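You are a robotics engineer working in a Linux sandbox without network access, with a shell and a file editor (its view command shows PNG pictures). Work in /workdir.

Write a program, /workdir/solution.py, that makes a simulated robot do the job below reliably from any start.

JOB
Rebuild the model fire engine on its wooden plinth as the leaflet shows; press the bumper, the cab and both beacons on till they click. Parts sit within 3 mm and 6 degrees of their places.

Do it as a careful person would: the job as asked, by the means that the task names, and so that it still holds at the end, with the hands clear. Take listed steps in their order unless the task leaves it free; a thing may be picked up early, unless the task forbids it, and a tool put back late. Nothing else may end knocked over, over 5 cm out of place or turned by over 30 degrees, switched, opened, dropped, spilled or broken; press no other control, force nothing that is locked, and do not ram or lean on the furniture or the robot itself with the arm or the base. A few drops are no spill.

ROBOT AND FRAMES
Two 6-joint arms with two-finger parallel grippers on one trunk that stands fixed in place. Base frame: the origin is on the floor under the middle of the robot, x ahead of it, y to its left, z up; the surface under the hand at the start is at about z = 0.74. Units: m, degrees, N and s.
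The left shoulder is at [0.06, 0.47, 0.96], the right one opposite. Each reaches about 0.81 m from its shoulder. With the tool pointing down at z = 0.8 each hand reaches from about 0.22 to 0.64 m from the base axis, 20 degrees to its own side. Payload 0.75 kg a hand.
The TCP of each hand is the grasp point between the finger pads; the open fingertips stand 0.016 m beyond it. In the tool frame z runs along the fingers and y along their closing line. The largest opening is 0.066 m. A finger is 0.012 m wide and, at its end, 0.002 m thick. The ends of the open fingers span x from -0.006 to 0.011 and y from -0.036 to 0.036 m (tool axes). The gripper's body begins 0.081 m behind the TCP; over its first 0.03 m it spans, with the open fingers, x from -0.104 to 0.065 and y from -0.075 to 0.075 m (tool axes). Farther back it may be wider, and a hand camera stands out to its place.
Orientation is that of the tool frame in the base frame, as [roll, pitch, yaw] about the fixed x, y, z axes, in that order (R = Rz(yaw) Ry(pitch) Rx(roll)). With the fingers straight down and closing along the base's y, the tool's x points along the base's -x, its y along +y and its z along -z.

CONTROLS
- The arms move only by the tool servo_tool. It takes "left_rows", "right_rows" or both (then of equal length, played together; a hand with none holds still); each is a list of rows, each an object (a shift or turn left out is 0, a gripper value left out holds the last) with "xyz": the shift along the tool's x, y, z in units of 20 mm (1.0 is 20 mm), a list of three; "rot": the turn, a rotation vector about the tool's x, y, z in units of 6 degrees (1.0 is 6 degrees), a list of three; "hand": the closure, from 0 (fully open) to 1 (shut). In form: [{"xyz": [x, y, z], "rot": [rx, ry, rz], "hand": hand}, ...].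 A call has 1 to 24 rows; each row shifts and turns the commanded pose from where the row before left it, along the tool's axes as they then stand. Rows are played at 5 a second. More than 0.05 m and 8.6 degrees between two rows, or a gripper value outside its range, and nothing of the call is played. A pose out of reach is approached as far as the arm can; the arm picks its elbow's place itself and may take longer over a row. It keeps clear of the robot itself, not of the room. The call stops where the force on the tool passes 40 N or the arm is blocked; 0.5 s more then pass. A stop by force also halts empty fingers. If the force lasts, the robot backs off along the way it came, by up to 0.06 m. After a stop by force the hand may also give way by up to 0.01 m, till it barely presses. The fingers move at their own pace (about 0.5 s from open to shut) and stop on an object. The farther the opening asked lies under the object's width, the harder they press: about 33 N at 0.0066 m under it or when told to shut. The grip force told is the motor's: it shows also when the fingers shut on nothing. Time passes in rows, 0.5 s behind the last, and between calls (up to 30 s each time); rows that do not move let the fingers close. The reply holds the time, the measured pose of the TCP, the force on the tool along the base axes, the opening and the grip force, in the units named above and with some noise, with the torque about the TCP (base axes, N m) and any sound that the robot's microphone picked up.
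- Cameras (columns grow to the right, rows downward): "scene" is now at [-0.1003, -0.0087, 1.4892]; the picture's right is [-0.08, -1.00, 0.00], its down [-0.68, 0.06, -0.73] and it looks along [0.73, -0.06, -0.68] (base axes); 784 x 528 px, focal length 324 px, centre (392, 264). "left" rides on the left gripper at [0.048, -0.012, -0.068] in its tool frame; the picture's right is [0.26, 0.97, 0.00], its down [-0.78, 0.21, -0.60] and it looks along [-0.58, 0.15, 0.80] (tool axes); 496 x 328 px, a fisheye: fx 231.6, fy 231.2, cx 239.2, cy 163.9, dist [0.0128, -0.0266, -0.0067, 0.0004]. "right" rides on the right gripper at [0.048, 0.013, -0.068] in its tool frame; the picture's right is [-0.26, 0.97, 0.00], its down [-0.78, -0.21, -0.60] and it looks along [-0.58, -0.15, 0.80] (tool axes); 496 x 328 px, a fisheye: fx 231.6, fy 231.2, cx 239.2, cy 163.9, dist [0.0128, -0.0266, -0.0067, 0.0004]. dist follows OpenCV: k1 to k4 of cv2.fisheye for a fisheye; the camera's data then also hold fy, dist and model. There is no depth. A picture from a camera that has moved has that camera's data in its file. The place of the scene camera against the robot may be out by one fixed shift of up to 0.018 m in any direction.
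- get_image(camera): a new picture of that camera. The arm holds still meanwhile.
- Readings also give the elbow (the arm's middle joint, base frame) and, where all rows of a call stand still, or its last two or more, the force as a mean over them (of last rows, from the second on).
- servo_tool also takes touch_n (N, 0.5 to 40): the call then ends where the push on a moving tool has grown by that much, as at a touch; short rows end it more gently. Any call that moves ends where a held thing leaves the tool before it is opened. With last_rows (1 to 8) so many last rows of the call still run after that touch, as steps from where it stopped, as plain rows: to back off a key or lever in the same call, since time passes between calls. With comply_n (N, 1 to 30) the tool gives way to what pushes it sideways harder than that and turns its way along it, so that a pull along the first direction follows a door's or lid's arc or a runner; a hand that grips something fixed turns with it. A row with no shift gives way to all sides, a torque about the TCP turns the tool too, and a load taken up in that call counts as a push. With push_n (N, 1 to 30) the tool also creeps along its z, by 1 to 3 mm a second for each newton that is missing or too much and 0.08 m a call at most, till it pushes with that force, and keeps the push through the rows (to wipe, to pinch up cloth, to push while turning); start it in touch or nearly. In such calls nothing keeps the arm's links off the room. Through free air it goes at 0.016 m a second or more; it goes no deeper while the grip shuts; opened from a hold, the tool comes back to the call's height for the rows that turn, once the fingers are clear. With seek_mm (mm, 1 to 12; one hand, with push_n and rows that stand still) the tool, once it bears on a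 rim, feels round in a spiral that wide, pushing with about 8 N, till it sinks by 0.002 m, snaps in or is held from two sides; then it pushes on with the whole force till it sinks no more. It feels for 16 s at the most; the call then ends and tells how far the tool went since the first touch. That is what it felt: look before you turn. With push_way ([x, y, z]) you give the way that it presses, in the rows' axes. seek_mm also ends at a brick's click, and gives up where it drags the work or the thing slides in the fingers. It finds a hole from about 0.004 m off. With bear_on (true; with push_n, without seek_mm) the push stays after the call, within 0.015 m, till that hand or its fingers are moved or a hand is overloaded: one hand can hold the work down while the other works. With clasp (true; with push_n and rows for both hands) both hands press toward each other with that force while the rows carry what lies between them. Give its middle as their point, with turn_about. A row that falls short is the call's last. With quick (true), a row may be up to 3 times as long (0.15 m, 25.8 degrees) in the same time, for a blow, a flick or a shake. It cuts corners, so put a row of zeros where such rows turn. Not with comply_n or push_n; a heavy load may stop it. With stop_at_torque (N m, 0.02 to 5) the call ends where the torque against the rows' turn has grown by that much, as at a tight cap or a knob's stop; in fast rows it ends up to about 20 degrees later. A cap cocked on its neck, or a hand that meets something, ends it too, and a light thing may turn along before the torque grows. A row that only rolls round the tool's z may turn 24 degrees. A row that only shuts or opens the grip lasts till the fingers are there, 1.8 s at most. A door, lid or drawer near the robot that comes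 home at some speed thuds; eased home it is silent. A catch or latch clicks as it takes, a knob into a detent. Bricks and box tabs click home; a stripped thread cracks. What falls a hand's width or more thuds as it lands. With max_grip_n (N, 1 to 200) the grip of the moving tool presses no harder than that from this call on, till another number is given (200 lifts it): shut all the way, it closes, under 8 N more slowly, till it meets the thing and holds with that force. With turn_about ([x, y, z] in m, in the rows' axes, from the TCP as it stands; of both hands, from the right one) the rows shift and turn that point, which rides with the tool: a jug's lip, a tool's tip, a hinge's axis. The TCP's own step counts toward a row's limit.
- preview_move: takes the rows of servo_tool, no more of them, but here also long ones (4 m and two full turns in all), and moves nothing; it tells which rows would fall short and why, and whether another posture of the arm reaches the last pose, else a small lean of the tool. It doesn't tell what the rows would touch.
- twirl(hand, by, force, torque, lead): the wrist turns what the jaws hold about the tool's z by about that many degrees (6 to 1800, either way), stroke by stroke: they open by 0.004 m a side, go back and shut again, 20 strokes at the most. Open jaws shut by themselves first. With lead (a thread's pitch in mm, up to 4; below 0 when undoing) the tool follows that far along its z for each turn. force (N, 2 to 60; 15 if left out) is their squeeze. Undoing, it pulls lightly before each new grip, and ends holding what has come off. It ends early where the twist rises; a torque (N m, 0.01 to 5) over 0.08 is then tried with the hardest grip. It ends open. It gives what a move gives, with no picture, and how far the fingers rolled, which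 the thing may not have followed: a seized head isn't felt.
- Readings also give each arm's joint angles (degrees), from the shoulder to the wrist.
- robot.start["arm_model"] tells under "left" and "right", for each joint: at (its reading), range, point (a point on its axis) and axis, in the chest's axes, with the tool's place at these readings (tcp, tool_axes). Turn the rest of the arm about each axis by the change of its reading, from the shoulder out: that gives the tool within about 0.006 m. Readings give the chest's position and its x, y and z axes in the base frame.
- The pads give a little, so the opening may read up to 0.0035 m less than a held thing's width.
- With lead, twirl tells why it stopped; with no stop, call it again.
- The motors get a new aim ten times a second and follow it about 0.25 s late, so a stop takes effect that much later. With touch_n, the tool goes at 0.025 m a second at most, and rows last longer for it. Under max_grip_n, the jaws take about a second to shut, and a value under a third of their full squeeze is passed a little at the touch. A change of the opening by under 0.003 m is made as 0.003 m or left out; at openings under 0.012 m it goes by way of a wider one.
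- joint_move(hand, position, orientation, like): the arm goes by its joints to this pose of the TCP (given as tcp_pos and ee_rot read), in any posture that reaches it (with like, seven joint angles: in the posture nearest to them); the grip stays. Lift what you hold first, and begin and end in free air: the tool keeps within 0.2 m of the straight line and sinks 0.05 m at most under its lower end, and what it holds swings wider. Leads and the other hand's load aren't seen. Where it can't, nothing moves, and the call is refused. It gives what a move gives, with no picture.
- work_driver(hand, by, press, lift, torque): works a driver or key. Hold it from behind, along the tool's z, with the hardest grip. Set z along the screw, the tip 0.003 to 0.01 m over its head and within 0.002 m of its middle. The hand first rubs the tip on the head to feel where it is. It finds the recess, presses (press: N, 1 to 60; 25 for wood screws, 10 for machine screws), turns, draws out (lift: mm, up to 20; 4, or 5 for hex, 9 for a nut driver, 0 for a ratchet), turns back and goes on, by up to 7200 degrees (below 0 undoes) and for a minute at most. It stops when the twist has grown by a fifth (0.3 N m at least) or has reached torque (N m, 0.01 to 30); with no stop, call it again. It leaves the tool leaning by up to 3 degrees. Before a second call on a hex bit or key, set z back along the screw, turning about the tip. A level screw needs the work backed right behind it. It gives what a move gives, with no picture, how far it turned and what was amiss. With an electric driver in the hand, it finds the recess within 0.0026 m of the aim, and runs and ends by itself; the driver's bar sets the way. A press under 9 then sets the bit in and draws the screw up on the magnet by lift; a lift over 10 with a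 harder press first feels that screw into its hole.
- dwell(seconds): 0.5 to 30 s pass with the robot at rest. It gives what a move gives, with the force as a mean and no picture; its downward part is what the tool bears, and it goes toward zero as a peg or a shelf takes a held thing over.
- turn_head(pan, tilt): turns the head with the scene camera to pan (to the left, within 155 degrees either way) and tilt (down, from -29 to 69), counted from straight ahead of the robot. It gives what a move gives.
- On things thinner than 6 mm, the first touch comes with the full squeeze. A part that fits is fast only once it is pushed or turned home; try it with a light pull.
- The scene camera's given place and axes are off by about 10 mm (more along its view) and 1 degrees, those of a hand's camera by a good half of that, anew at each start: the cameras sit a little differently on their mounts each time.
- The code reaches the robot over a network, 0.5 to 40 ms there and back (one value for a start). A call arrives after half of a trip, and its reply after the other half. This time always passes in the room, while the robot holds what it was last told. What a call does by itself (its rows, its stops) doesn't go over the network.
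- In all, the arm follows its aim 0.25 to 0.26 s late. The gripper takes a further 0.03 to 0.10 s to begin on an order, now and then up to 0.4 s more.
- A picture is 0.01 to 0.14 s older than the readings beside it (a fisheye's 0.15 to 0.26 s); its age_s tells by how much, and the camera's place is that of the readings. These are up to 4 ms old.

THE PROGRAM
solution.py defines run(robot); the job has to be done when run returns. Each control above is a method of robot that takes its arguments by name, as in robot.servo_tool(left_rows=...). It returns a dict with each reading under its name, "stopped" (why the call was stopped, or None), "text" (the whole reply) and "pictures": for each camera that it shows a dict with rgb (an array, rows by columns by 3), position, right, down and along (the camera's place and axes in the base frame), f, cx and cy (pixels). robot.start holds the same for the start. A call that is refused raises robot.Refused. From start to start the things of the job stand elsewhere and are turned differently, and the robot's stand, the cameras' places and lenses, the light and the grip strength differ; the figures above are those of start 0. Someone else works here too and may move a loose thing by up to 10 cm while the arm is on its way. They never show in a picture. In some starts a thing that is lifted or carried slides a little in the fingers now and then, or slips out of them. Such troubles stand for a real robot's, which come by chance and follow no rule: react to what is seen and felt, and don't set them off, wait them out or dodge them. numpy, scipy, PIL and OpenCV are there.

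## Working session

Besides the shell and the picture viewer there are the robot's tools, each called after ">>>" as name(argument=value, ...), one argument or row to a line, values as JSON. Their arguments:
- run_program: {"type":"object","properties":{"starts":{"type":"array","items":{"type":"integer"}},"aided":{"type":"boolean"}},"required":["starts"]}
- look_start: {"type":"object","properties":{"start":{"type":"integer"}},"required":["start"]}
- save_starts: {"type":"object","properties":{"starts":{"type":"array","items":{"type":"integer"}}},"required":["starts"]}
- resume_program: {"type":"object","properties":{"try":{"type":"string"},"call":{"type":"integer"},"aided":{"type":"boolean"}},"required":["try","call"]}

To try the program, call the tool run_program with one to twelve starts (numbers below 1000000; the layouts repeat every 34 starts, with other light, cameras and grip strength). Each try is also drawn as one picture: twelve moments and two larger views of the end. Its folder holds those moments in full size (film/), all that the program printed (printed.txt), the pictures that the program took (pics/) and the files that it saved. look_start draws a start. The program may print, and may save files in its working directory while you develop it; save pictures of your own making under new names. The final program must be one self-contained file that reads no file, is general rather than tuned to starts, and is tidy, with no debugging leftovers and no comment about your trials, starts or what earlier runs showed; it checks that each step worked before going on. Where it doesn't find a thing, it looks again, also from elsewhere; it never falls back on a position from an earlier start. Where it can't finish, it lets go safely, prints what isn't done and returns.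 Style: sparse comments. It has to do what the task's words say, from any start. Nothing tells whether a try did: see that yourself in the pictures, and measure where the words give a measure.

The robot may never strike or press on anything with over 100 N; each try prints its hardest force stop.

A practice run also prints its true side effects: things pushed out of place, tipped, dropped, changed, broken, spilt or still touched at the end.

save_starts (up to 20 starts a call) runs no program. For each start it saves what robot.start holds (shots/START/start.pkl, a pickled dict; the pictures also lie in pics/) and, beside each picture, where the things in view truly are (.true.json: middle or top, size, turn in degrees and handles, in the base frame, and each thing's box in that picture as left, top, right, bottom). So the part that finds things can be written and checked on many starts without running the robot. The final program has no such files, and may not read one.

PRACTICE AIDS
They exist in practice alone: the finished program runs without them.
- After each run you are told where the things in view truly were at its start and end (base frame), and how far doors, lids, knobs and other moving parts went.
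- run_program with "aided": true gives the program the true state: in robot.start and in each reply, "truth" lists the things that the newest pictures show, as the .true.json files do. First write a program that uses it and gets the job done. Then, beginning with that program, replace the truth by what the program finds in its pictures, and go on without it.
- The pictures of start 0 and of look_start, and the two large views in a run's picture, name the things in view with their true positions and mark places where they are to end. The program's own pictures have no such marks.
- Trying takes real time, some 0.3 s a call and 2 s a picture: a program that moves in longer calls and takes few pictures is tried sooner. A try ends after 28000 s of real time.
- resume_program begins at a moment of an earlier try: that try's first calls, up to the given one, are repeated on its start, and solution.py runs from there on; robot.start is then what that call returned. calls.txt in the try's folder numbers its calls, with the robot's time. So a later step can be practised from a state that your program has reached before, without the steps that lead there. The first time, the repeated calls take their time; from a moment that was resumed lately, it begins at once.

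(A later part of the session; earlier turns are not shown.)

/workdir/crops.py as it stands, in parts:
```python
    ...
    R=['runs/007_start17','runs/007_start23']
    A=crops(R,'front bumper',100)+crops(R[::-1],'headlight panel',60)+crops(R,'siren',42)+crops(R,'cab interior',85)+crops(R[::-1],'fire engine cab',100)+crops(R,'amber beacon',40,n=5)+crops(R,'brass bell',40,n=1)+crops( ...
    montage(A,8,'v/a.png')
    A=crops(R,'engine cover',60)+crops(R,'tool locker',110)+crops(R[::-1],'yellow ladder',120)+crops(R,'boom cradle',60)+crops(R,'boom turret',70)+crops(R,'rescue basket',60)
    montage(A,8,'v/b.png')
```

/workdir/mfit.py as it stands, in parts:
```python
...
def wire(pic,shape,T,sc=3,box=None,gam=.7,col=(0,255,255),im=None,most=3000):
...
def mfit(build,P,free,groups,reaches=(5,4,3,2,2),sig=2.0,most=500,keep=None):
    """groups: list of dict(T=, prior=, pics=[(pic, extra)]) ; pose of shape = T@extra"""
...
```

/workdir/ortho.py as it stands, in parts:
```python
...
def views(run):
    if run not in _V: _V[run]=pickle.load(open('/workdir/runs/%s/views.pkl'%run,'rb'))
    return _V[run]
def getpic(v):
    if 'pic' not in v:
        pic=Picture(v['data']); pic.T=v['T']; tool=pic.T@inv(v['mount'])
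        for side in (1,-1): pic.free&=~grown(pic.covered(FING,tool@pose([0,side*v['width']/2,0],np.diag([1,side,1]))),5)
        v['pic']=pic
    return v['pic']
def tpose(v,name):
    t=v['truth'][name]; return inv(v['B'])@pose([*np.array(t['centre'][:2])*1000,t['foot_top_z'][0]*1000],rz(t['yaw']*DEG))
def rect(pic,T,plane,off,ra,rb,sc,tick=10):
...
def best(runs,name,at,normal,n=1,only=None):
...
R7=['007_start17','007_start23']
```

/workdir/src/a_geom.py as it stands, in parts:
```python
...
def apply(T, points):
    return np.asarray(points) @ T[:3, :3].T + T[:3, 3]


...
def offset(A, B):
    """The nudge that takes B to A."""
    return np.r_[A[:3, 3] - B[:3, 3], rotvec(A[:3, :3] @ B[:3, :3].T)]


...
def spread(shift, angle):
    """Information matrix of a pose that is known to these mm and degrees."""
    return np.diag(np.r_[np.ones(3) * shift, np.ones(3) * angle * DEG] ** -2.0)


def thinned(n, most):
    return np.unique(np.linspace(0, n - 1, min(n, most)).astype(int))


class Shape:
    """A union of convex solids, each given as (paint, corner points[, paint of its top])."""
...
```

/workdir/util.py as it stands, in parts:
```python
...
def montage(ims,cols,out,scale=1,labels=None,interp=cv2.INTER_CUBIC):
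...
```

View /workdir/v/a.png

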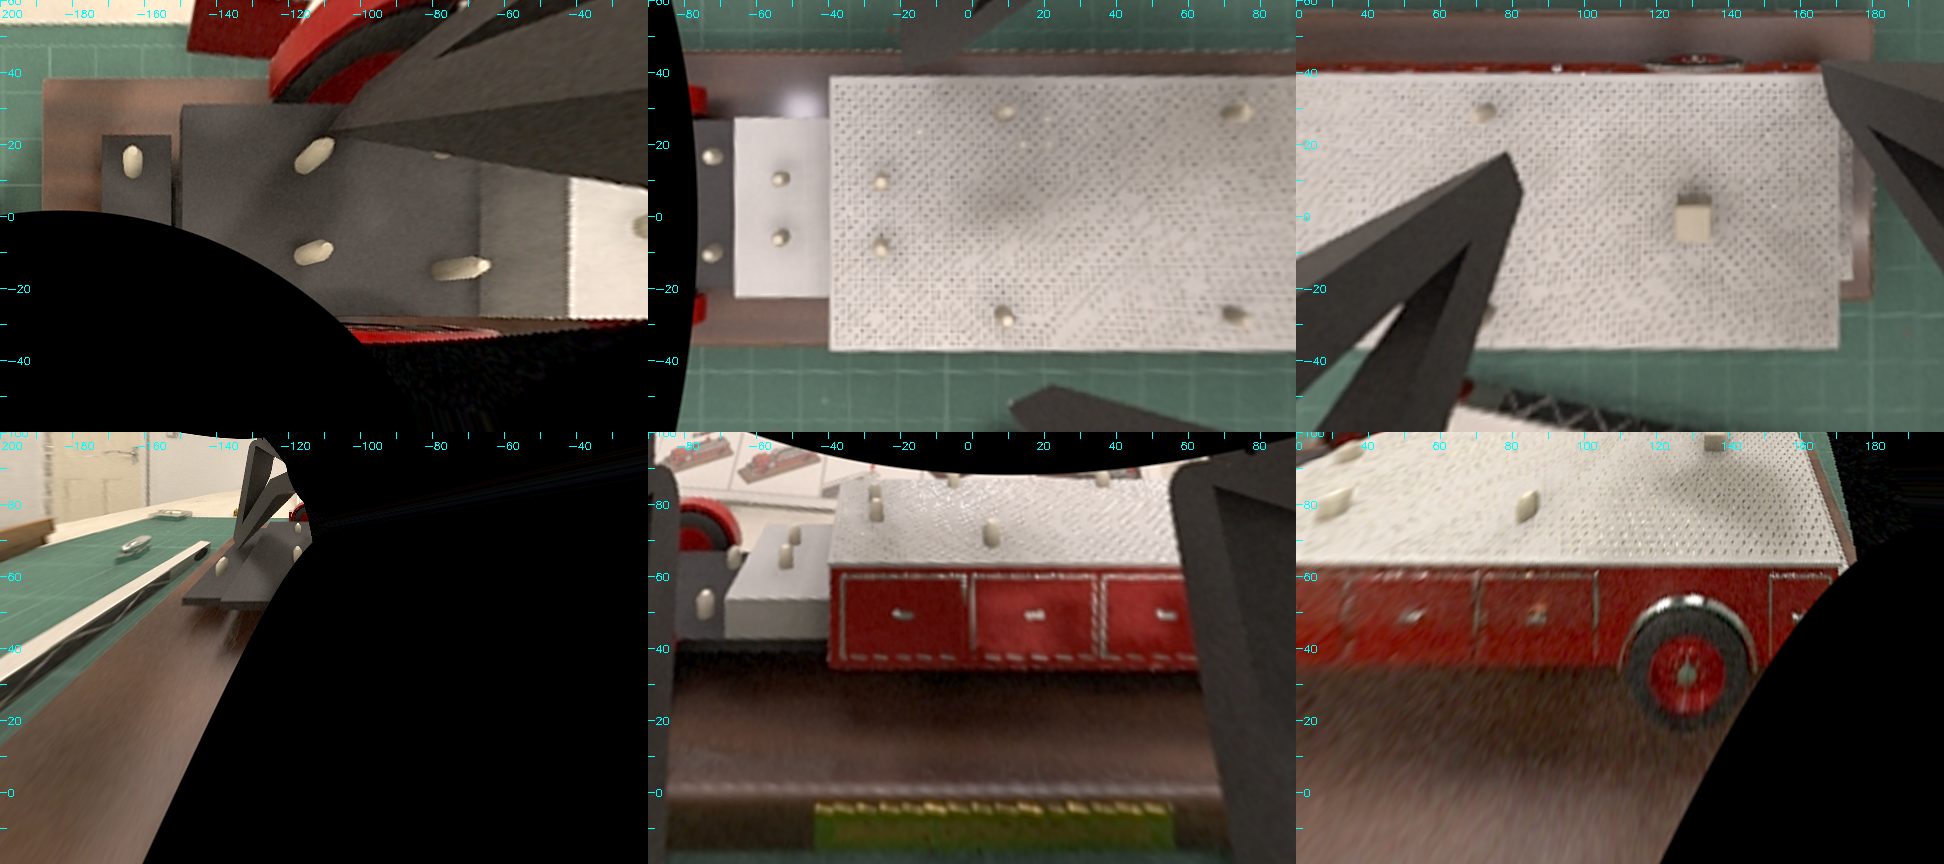

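```bash
cd /workdir; cat > src/b_prim.py <<'E'


# The kit. Every part has its origin under its middle, with -x toward the engine's front.

RED, AMBER, YELLOW, BRASS, CHROME, GREY, WHITE, CREAM, BLACK, SEAT, WOOD, GLASS, MAT, TOP = range(14)


def block(paint, x, y, z, *top):
    """A box; a single number stands for a span to both sides."""
    x, y, z = ((-v, v) if np.isscalar(v) else v for v in (x, y, z))
    return (paint, np.array(list(itertools.product(x, y, z)), float), *top)


def prism(paint, half, z, *top):
    """An upright prism over an outline that is mirrored in y."""
    return (paint, np.array([(x, s * y, h) for x, y in half for s in (-1, 1) for h in z], float), *top)


def lathe(paint, at, rings, axis=2, sides=16):
    """A round solid from (radius, distance along the axis) pairs."""
    a = (np.arange(sides) + 0.5) * 2 * np.pi / sides
    points = np.vstack([np.c_[r * np.cos(a), r * np.sin(a), np.full(sides, h)] for r, h in rings])
    return paint, np.roll(points, axis + 1, axis=1) + at
E
cat > cfit.py <<'E'
from ortho import *
import inspect
def defaults(f): return {k:p.default for k,p in inspect.signature(f).parameters.items()}
def pin(x,y,z,r,h1,h,r2): return lathe(CREAM,(x,y,z),((r,0),(r,h1),(r2,h)),sides=12)
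def chassis(px0=-196,px1=196,py=56,pz=16,ch=1.5,dx0=-40,dx1=170,dy=38,dz=64,dz0=34,gx0=-66,gy=23,gz=46,fx0=-150,fy=26,fz=37,fz0=33,
            sx0=-172,sx1=-152,sy=19,sz=31,sz0=28,r=2.2,h1=4.5,h=7,r2=.8,ax=-164,ay=13,bx=-118,by=14,cx=-78,cy=15,ex=-54,ey=7,kx=-25,ky=9,lx0=9,lx1=72,ly=28,
            tx=130,ta=4.5,tb=4.5,th=8,wx=128,wz=33,wr=16,wy=39,vx=-100,vr=20,vy0=27,vy1=38,rx1=178,ry_=33,rz1=36,rz0=32):
    S=[(WOOD,np.array([[x,s*y,z] for x0,x1,y,z in((px0,px1,py,0),(px0,px1,py,pz-ch),(px0+ch,px1-ch,py-ch,pz)) for x in (x0,x1) for s in(-1,1)],float)),
       block(RED,(dx0,dx1),dy,(dz0,dz),GREY),block(GREY,(gx0,dx0+1),gy,(fz0,gz)),block(BLACK,(fx0,gx0+1),fy,(fz0,fz)),block(BLACK,(sx0,sx1),sy,(sz0,sz)),
       block(CREAM,(tx-ta,tx+ta),tb,(dz,dz+th)),block(GREY,(dx1-1,rx1),ry_,(rz0,rz1))]
    for s in (-1,1):
        S+=[pin(x,s*y,z,r,h1,h,r2) for x,y,z in ((ax,ay,sz),(bx,by,fz),(cx,cy,fz),(ex,ey,gz),(kx,ky,dz),(lx0,ly,dz),(lx1,ly,dz))]
        S+=[lathe(BLACK,(wx,0,wz),((wr,s*28),(wr,s*wy)),1,24),lathe(BLACK,(vx,0,wz),((wr,s*vy0),(wr,s*vy1+.01)),1,24)]
        a=np.linspace(0.1,np.pi-.1,12)
        S+=[(RED,np.array([[vx+vr*np.cos(t),s*y,wz+vr*np.sin(t)] for t in a for y in (vy0-.1,vy1-.1)]))]
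    return S
def groups_of(name,runs,tag=None,dist=260,prior=spread(1,1),cos=.6):
    G={}
    for run in runs:
        for v in views(run):
            if name not in v['truth'] or not v['share'] or (tag and not v['tag'].startswith(tag)): continue
            t=v['truth'][name]; T=tpose(v,name); loc=apply(inv(v['T']),T[:3,3])
            if np.linalg.norm(loc)>dist or loc[2]<cos*np.linalg.norm(loc): continue
            pr=prior.copy()
            if t['tilt']==0: pr[2,2]=1e3; pr[3,3]=pr[4,4]=1e7; T[2,3]=0 if T[2,3]>-4 else -8
            G.setdefault((run,str(t['centre']),t['yaw']),dict(T=T,prior=pr,pics=[],v=[],tilt=t['tilt']))
            g=G[(run,str(t['centre']),t['yaw'])]; g['pics'].append((getpic(v),np.eye(4))); g['v'].append(v)
    return list(G.values())
if __name__=='__main__':
    G=groups_of('fire engine chassis',R7,dist=280,cos=.2,prior=spread(2,2))
    for g in G: g['pics']=[p for p,v in zip(g['pics'],g['v']) if 'chassis' in v['tag'] or v['i']%3==0]
    print([len(g['pics']) for g in G])
    P=defaults(chassis); P=mfit(chassis,P,[k for k in P if k not in('px0',)],G,reaches=(8,6,4,3,2,2),sig=3,most=900)
    for g in G: print(fmt(offset(g['T'],g['T0'])))
    pickle.dump((P,[g['T'] for g in G]),open('v/chassis.pkl','wb'))
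    S=Shape(chassis(**P),.7); ims=[]
    for g in G:
        for pic,_ in g['pics']:
            if apply(inv(g['T']),pic.T[:3,3])[2]>130: ims.append(wire(pic,S,g['T'],sc=2)[:520,60:-60])
    montage([ims[i] for i in thinned(len(ims),6)],2,'v/a.png')
E
time python cfit.py
```

```text
[7, 18, 0, 20, 2]
px1=190.9, py=52.9, pz=17.8, ch=-1.2, dx0=-42.4, dx1=169.0, dy=38.8, dz=64.0, dz0=35.6, gx0=-74.0, gy=28.1, gz=48.3, fx0=-152.2, fy=28.1, fz=36.0, fz0=36.2, sx0=-174.4, sx1=-154.5, sy=15.3?, sz=31.1, sz0=27.3?, r=2.4, h1=4.9?, h=7.3, r2=1.3, ax=-165.4, ay=14.0, bx=-120.2, by=12.0, cx=-84.0, cy=16.1, ex=-59.1, ey=9.0, kx=-28.0, ky=9.0, lx0=6.1, lx1=70.3, ly=28.1, tx=128.3, ta=4.6, tb=4.7, th=7.8, wx=126.3, wz=36.1, wr=17.5, wy=39.4, vx=-107.9, vr=20.2, vy0=30.4, vy1=39.0, rx1=175.8, ry_=36.4?, rz1=35.7?, rz0=35.3? support 0.69
[ 0.23 -2.26 -0.   -0.   -0.01 -0.07]
[ 0.76 -2.17 -0.01 -0.01 -0.01 -0.1 ]
[0. 0. 0. 0. 0. 0.]
[ 0.36 -2.22  0.01 -0.    0.01  0.02]
[-2.44 -1.87  0.02 -0.01  0.01 -0.09]
real	0m41.578s
user	0m39.750s
sys	0m1.337s
```

View /workdir/v/a.png

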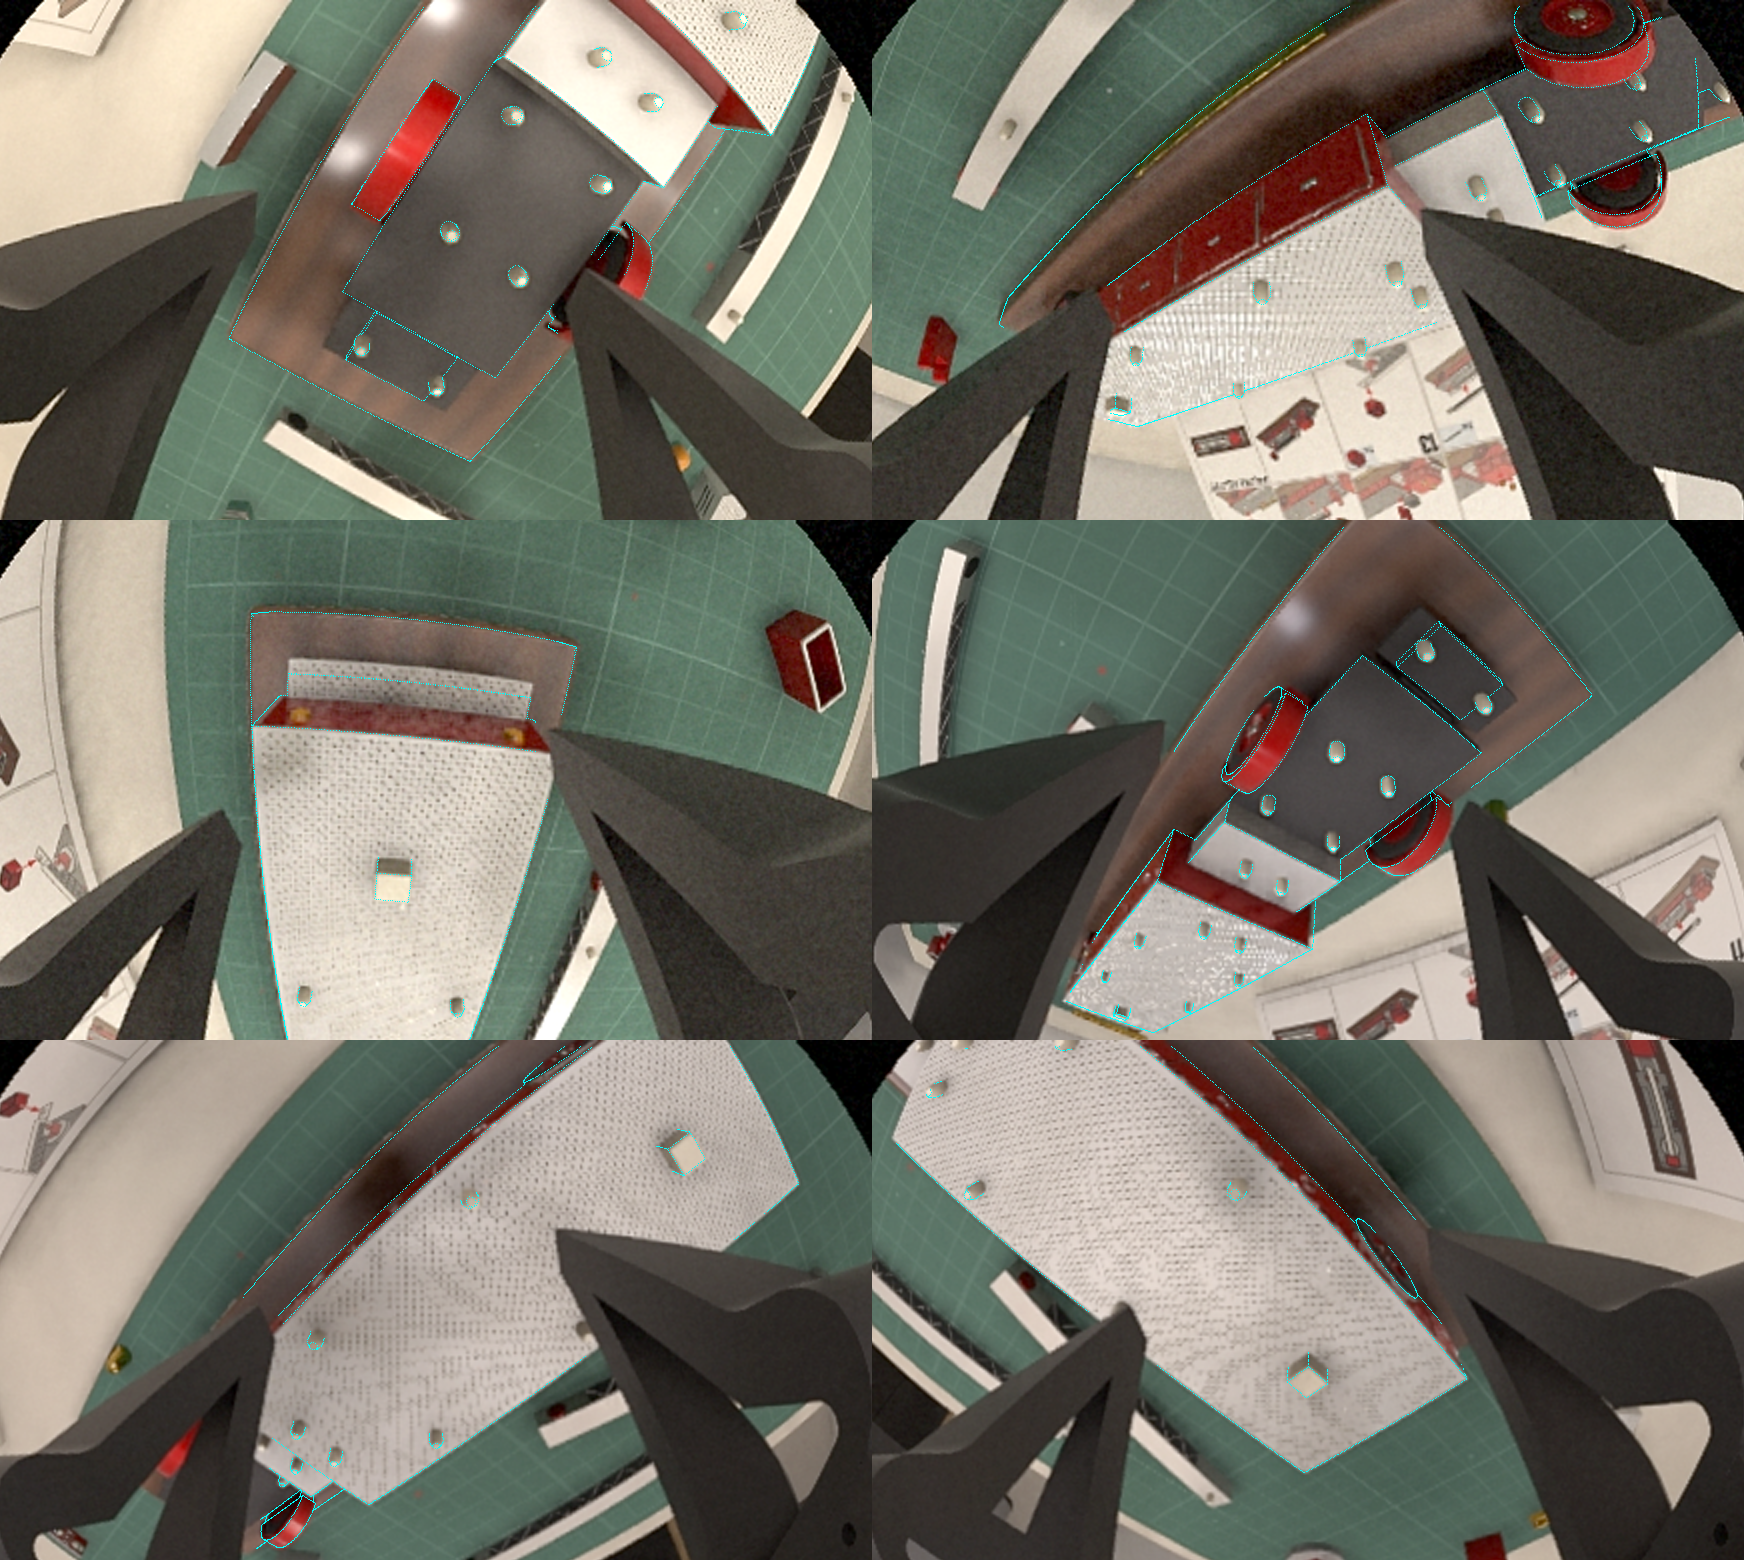

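```bash
cd /workdir; python - <<'E'
import re
s=open('cfit.py').read()
i=s.index('def chassis'); j=s.index("    S=[(WOOD")
s=s[:i]+'''def chassis(px=196,py=56,pz=18,ch=2.5,cz=2.5,dx0=-40,dx1=171,dy=39,dz=64,dz0=35.6,gx0=-72,gy=28,gz=48,fx0=-150,fy=28,fz=36,fz0=32,
            sx0=-175,sx1=-153,sy=23,sz=30,sz0=28,r=2.4,h1=5,h=7.3,r2=1.2,ax=-163.3,ay=14,bx=-118,by=12,cx=-82,cy=16,ex=-57,ey=9,kx=-26,ky=9,lx0=8,lx1=72,ly=28,
            tx=130,ta=4.6,tb=4.6,th=8,wx=128,wz=35.5,wr=17.5,wy=39.4,vx=-106,vr=20.2,vy0=30.4,vy1=39,rx1=183,ry_=36,rz1=36,rz0=34):
'''+s[j:]
s=s.replace("((px0,px1,py,0),(px0,px1,py,pz-ch),(px0+ch,px1-ch,py-ch,pz))","((-px,px,py,0),(-px,px,py,pz-cz),(-px+ch,px-ch,py-ch,pz))")
s=s.replace("reaches=(8,6,4,3,2,2),sig=3","reaches=(6,4,3,2,2),sig=2").replace("montage([ims[i] for i in thinned(len(ims),6)],2,'v/a.png')","montage([ims[i][:400] for i in thinned(len(ims),6)[[0,2,3,1]]],2,'v/a.png')")
open('cfit.py','w').write(s)
E
python cfit.py
cat > o3.py <<'E'
from ortho import *
def sheet(name,sc,n=1,runs=R7,m=4,offs=None,tick=5):
    t=[v['truth'][name] for v in views(runs[0]) if name in v['truth']][0]; sx,sy,sz=np.array(t['size'])*1000
    X,Y,Z=(-sx/2-m,sx/2+m),(-sy/2-m,sy/2+m),(-m,sz+m); ims=[]
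    offs=offs or (sz,sy/2,-sy/2,-sx/2,sx/2)
    for (pl,ra,rb,nor),off in zip((('z',X,Y,[0,0,1]),('y',X,Z,[0,1,0]),('y',X,Z,[0,-1,0]),('x',Y,Z,[-1,0,0]),('x',Y,Z,[1,0,0])),offs):
        if off is None: continue
        for pic,T,v in best(runs,name,[0,0,sz/2],nor,n):
            im=rect(pic,T,pl,off,ra,rb,sc,tick); e=apply(inv(T),pic.T[:3,3]).round().astype(int)
            cv2.putText(im,'%s%g %s'%(pl,off,e),(2,im.shape[0]-3),0,.38,(255,255,0)); ims.append(im)
    return ims
def pack(ims,out='v/a.png',W=1950):
    rows=[[]]
    for im in ims:
        if sum(i.shape[1]+3 for i in rows[-1])+im.shape[1]>W: rows.append([])
        rows[-1].append(im)
    H=sum(max(i.shape[0] for i in r)+3 for r in rows); C=np.zeros((H,W,3),np.uint8); y=0
    for r in rows:
        x=0
        for im in r: C[y:y+im.shape[0],x:x+im.shape[1]]=im; x+=im.shape[1]+3
        y+=max(i.shape[0] for i in r)+3
    cv2.imwrite(out,C[:,:,::-1])
if __name__=='__main__':
    pack([im[::-1].transpose(1,0,2).copy() if k<2 else im for k,im in enumerate(sheet('front bumper',7,2,offs=(10,None,None,-11.5,11.5)))]+sheet('front bumper',7,1,offs=(None,38,-38))+sheet('headlight panel',7,1)+sheet('siren',9,1,offs=(13,0,0,-7,7))+sheet('brass bell',9,1,offs=(None,0,0))+sheet('amber beacon 0',9,1,offs=(None,0,0))+sheet('cab interior',7,1,offs=(14,22,-22,-21.5,21.5)),'v/b.png')
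E
python o3.py
```

```text
[7, 18, 0, 20, 2]
px=196.0, py=55.1, pz=18.4?, ch=2.2?, cz=2.0?, dx0=-40.5, dx1=170.9, dy=38.7, dz=63.9, dz0=35.4, gx0=-72.2, gy=28.1, gz=48.3, fx0=-150.2, fy=28.1, fz=36.0, fz0=32.3, sx0=-172.5, sx1=-152.6, sy=24.1, sz=31.0, sz0=27.2, r=2.5, h1=5.0, h=7.3, r2=1.3, ax=-163.6, ay=14.1, bx=-118.3, by=12.1, cx=-82.1, cy=16.1, ex=-57.2, ey=9.0, kx=-26.1, ky=9.0, lx0=8.0, lx1=72.2, ly=28.1, tx=130.2, ta=4.6, tb=4.7, th=7.8, wx=128.2, wz=35.9, wr=17.5, wy=39.4, vx=-106.1, vr=20.4, vy0=30.4, vy1=38.9, rx1=182.4, ry_=36.5, rz1=36.0?, rz0=35.8? support 0.70
[ 0.23 -0.37 -0.   -0.   -0.01 -0.1 ]
[ 0.74 -0.32 -0.01 -0.01 -0.01 -0.09]
[0. 0. 0. 0. 0. 0.]
[ 0.4  -0.32  0.02 -0.   -0.01  0.03]
[-1.26  0.    0.   -0.   -0.   -0.18]
```

View /workdir/v/b.png

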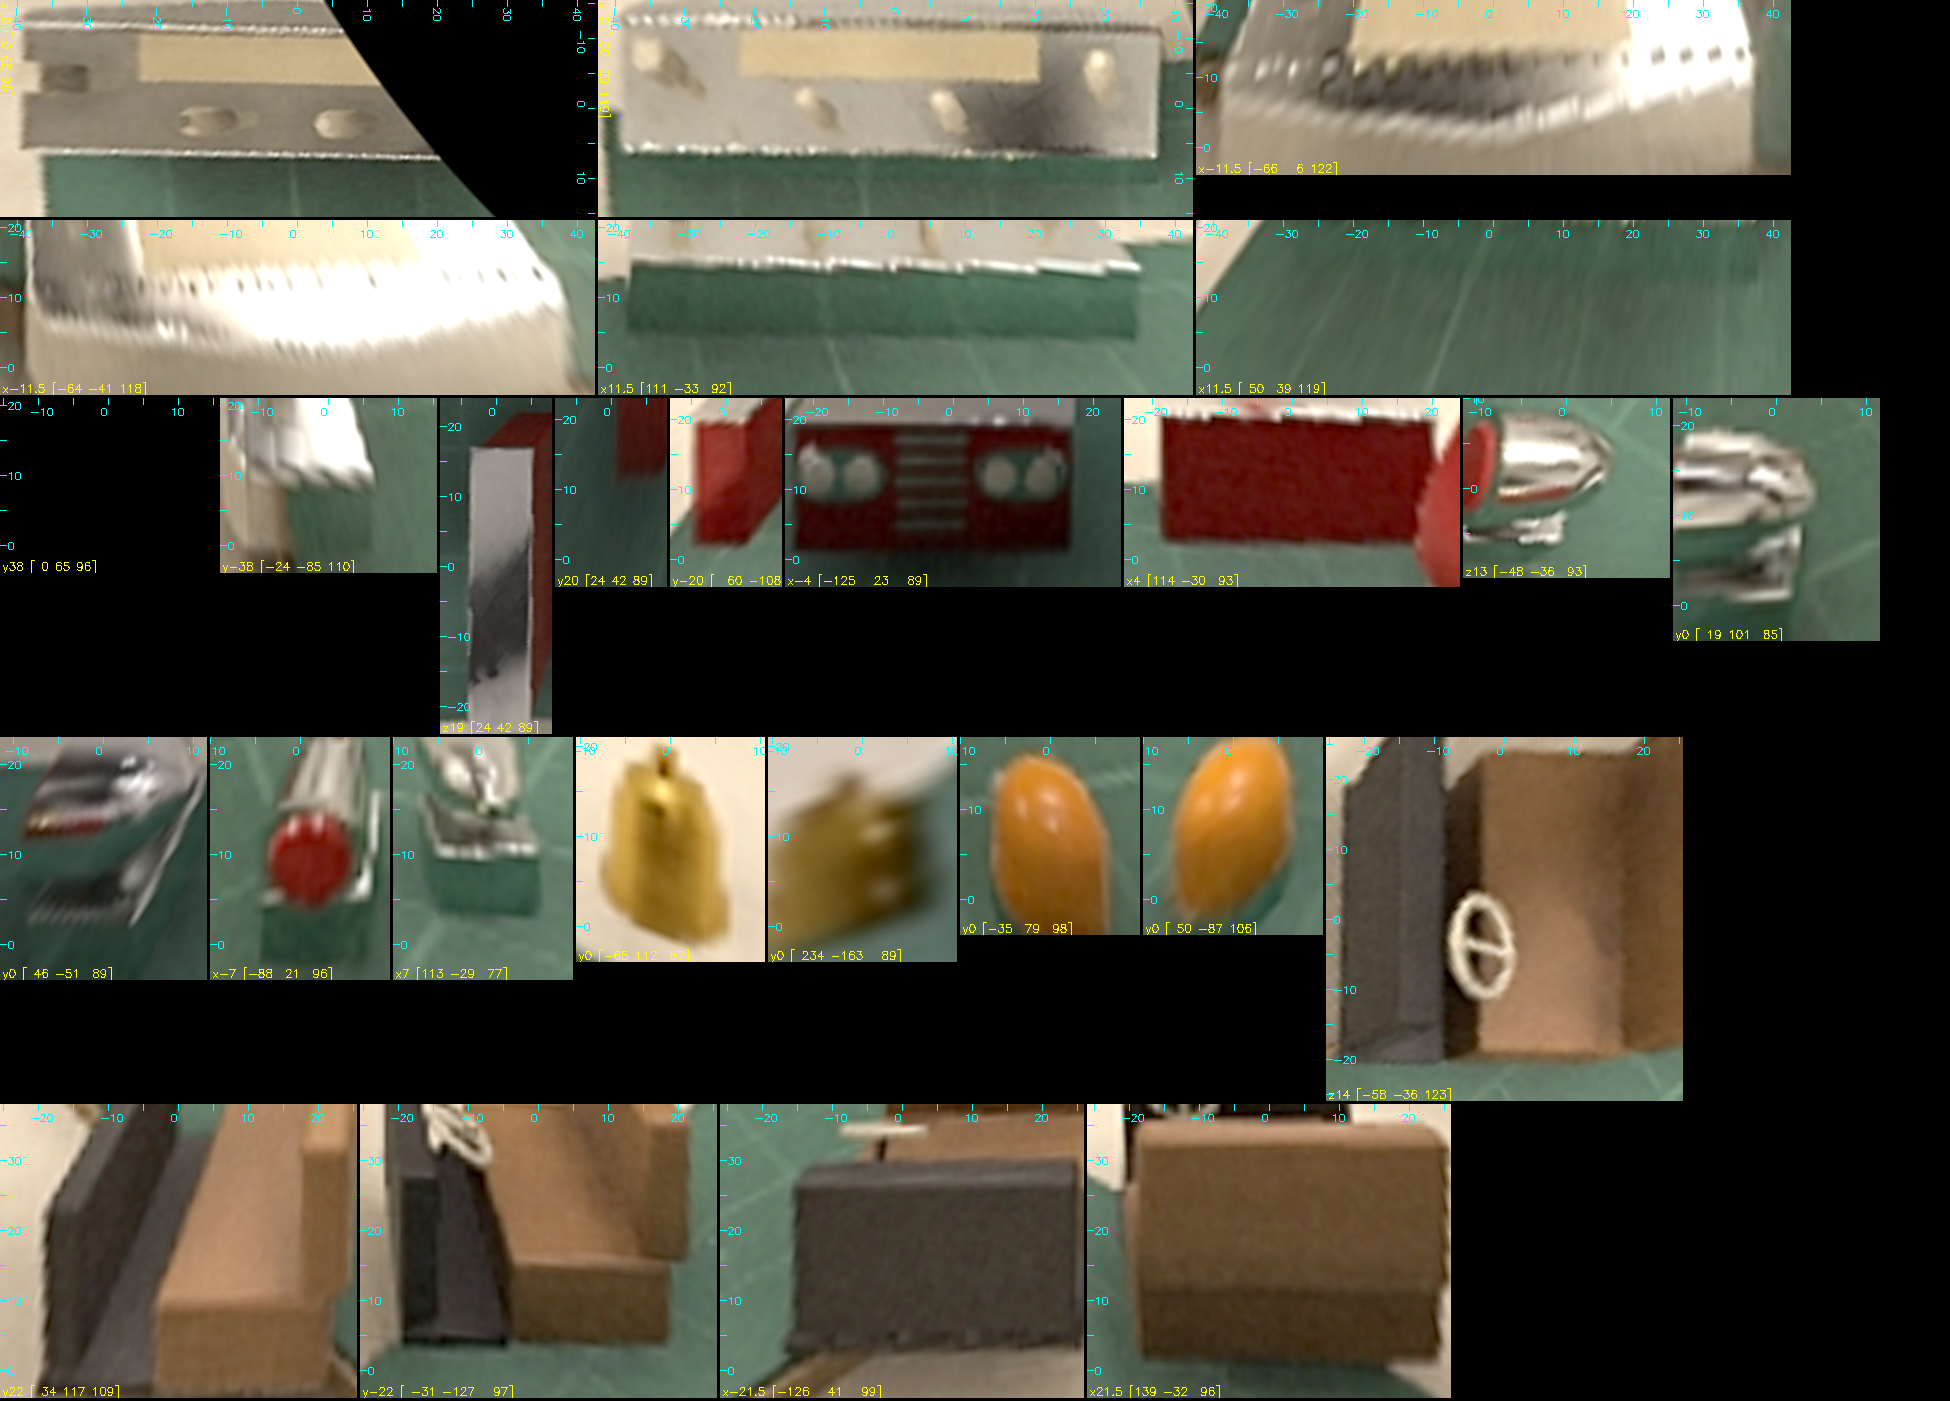

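```bash
cd /workdir; cat > t1.py <<'E'
from o3 import *
pack(sheet('fire engine cab',4.2,1,offs=(53,29,-29,-37,37),m=6)+sheet('engine cover',6,1,m=6)+sheet('boom cradle',6,1,m=6)+sheet('boom turret',5,1,offs=(26,10,-10,-10,10),m=6)+sheet('rescue basket',6,1,m=6)+
 sheet('yellow ladder',5,1,offs=(14,7,-7,None,None),m=6)+sheet('tool locker',5,1,offs=(14,8,-8,-45,45),m=6),'v/b.png')
ims=[]
for name,L,w,z in (('main boom',97,8,14),('basket boom',114,6,12)):
    for s in (-1,1):
        for pl,off,rb,nor in (('z',z,(-16,16),[0,0,1]),('y',w,(-5,24),[0,1,0]),('y',-w,(-5,24),[0,-1,0])):
            for pic,T,v in best(R7,name,[s*L*.6,0,z/2],nor,1):
                im=rect(pic,T,pl,off,(-L-8,0) if s<0 else (0,L+8),rb,5,5); e=apply(inv(T),pic.T[:3,3]).round().astype(int)
                cv2.putText(im,'%s%g %s'%(pl,off,e),(2,im.shape[0]-3),0,.38,(255,255,0)); ims.append(im)
pack(ims,'v/c.png')
E
python t1.py
```

```text
(no output)
```

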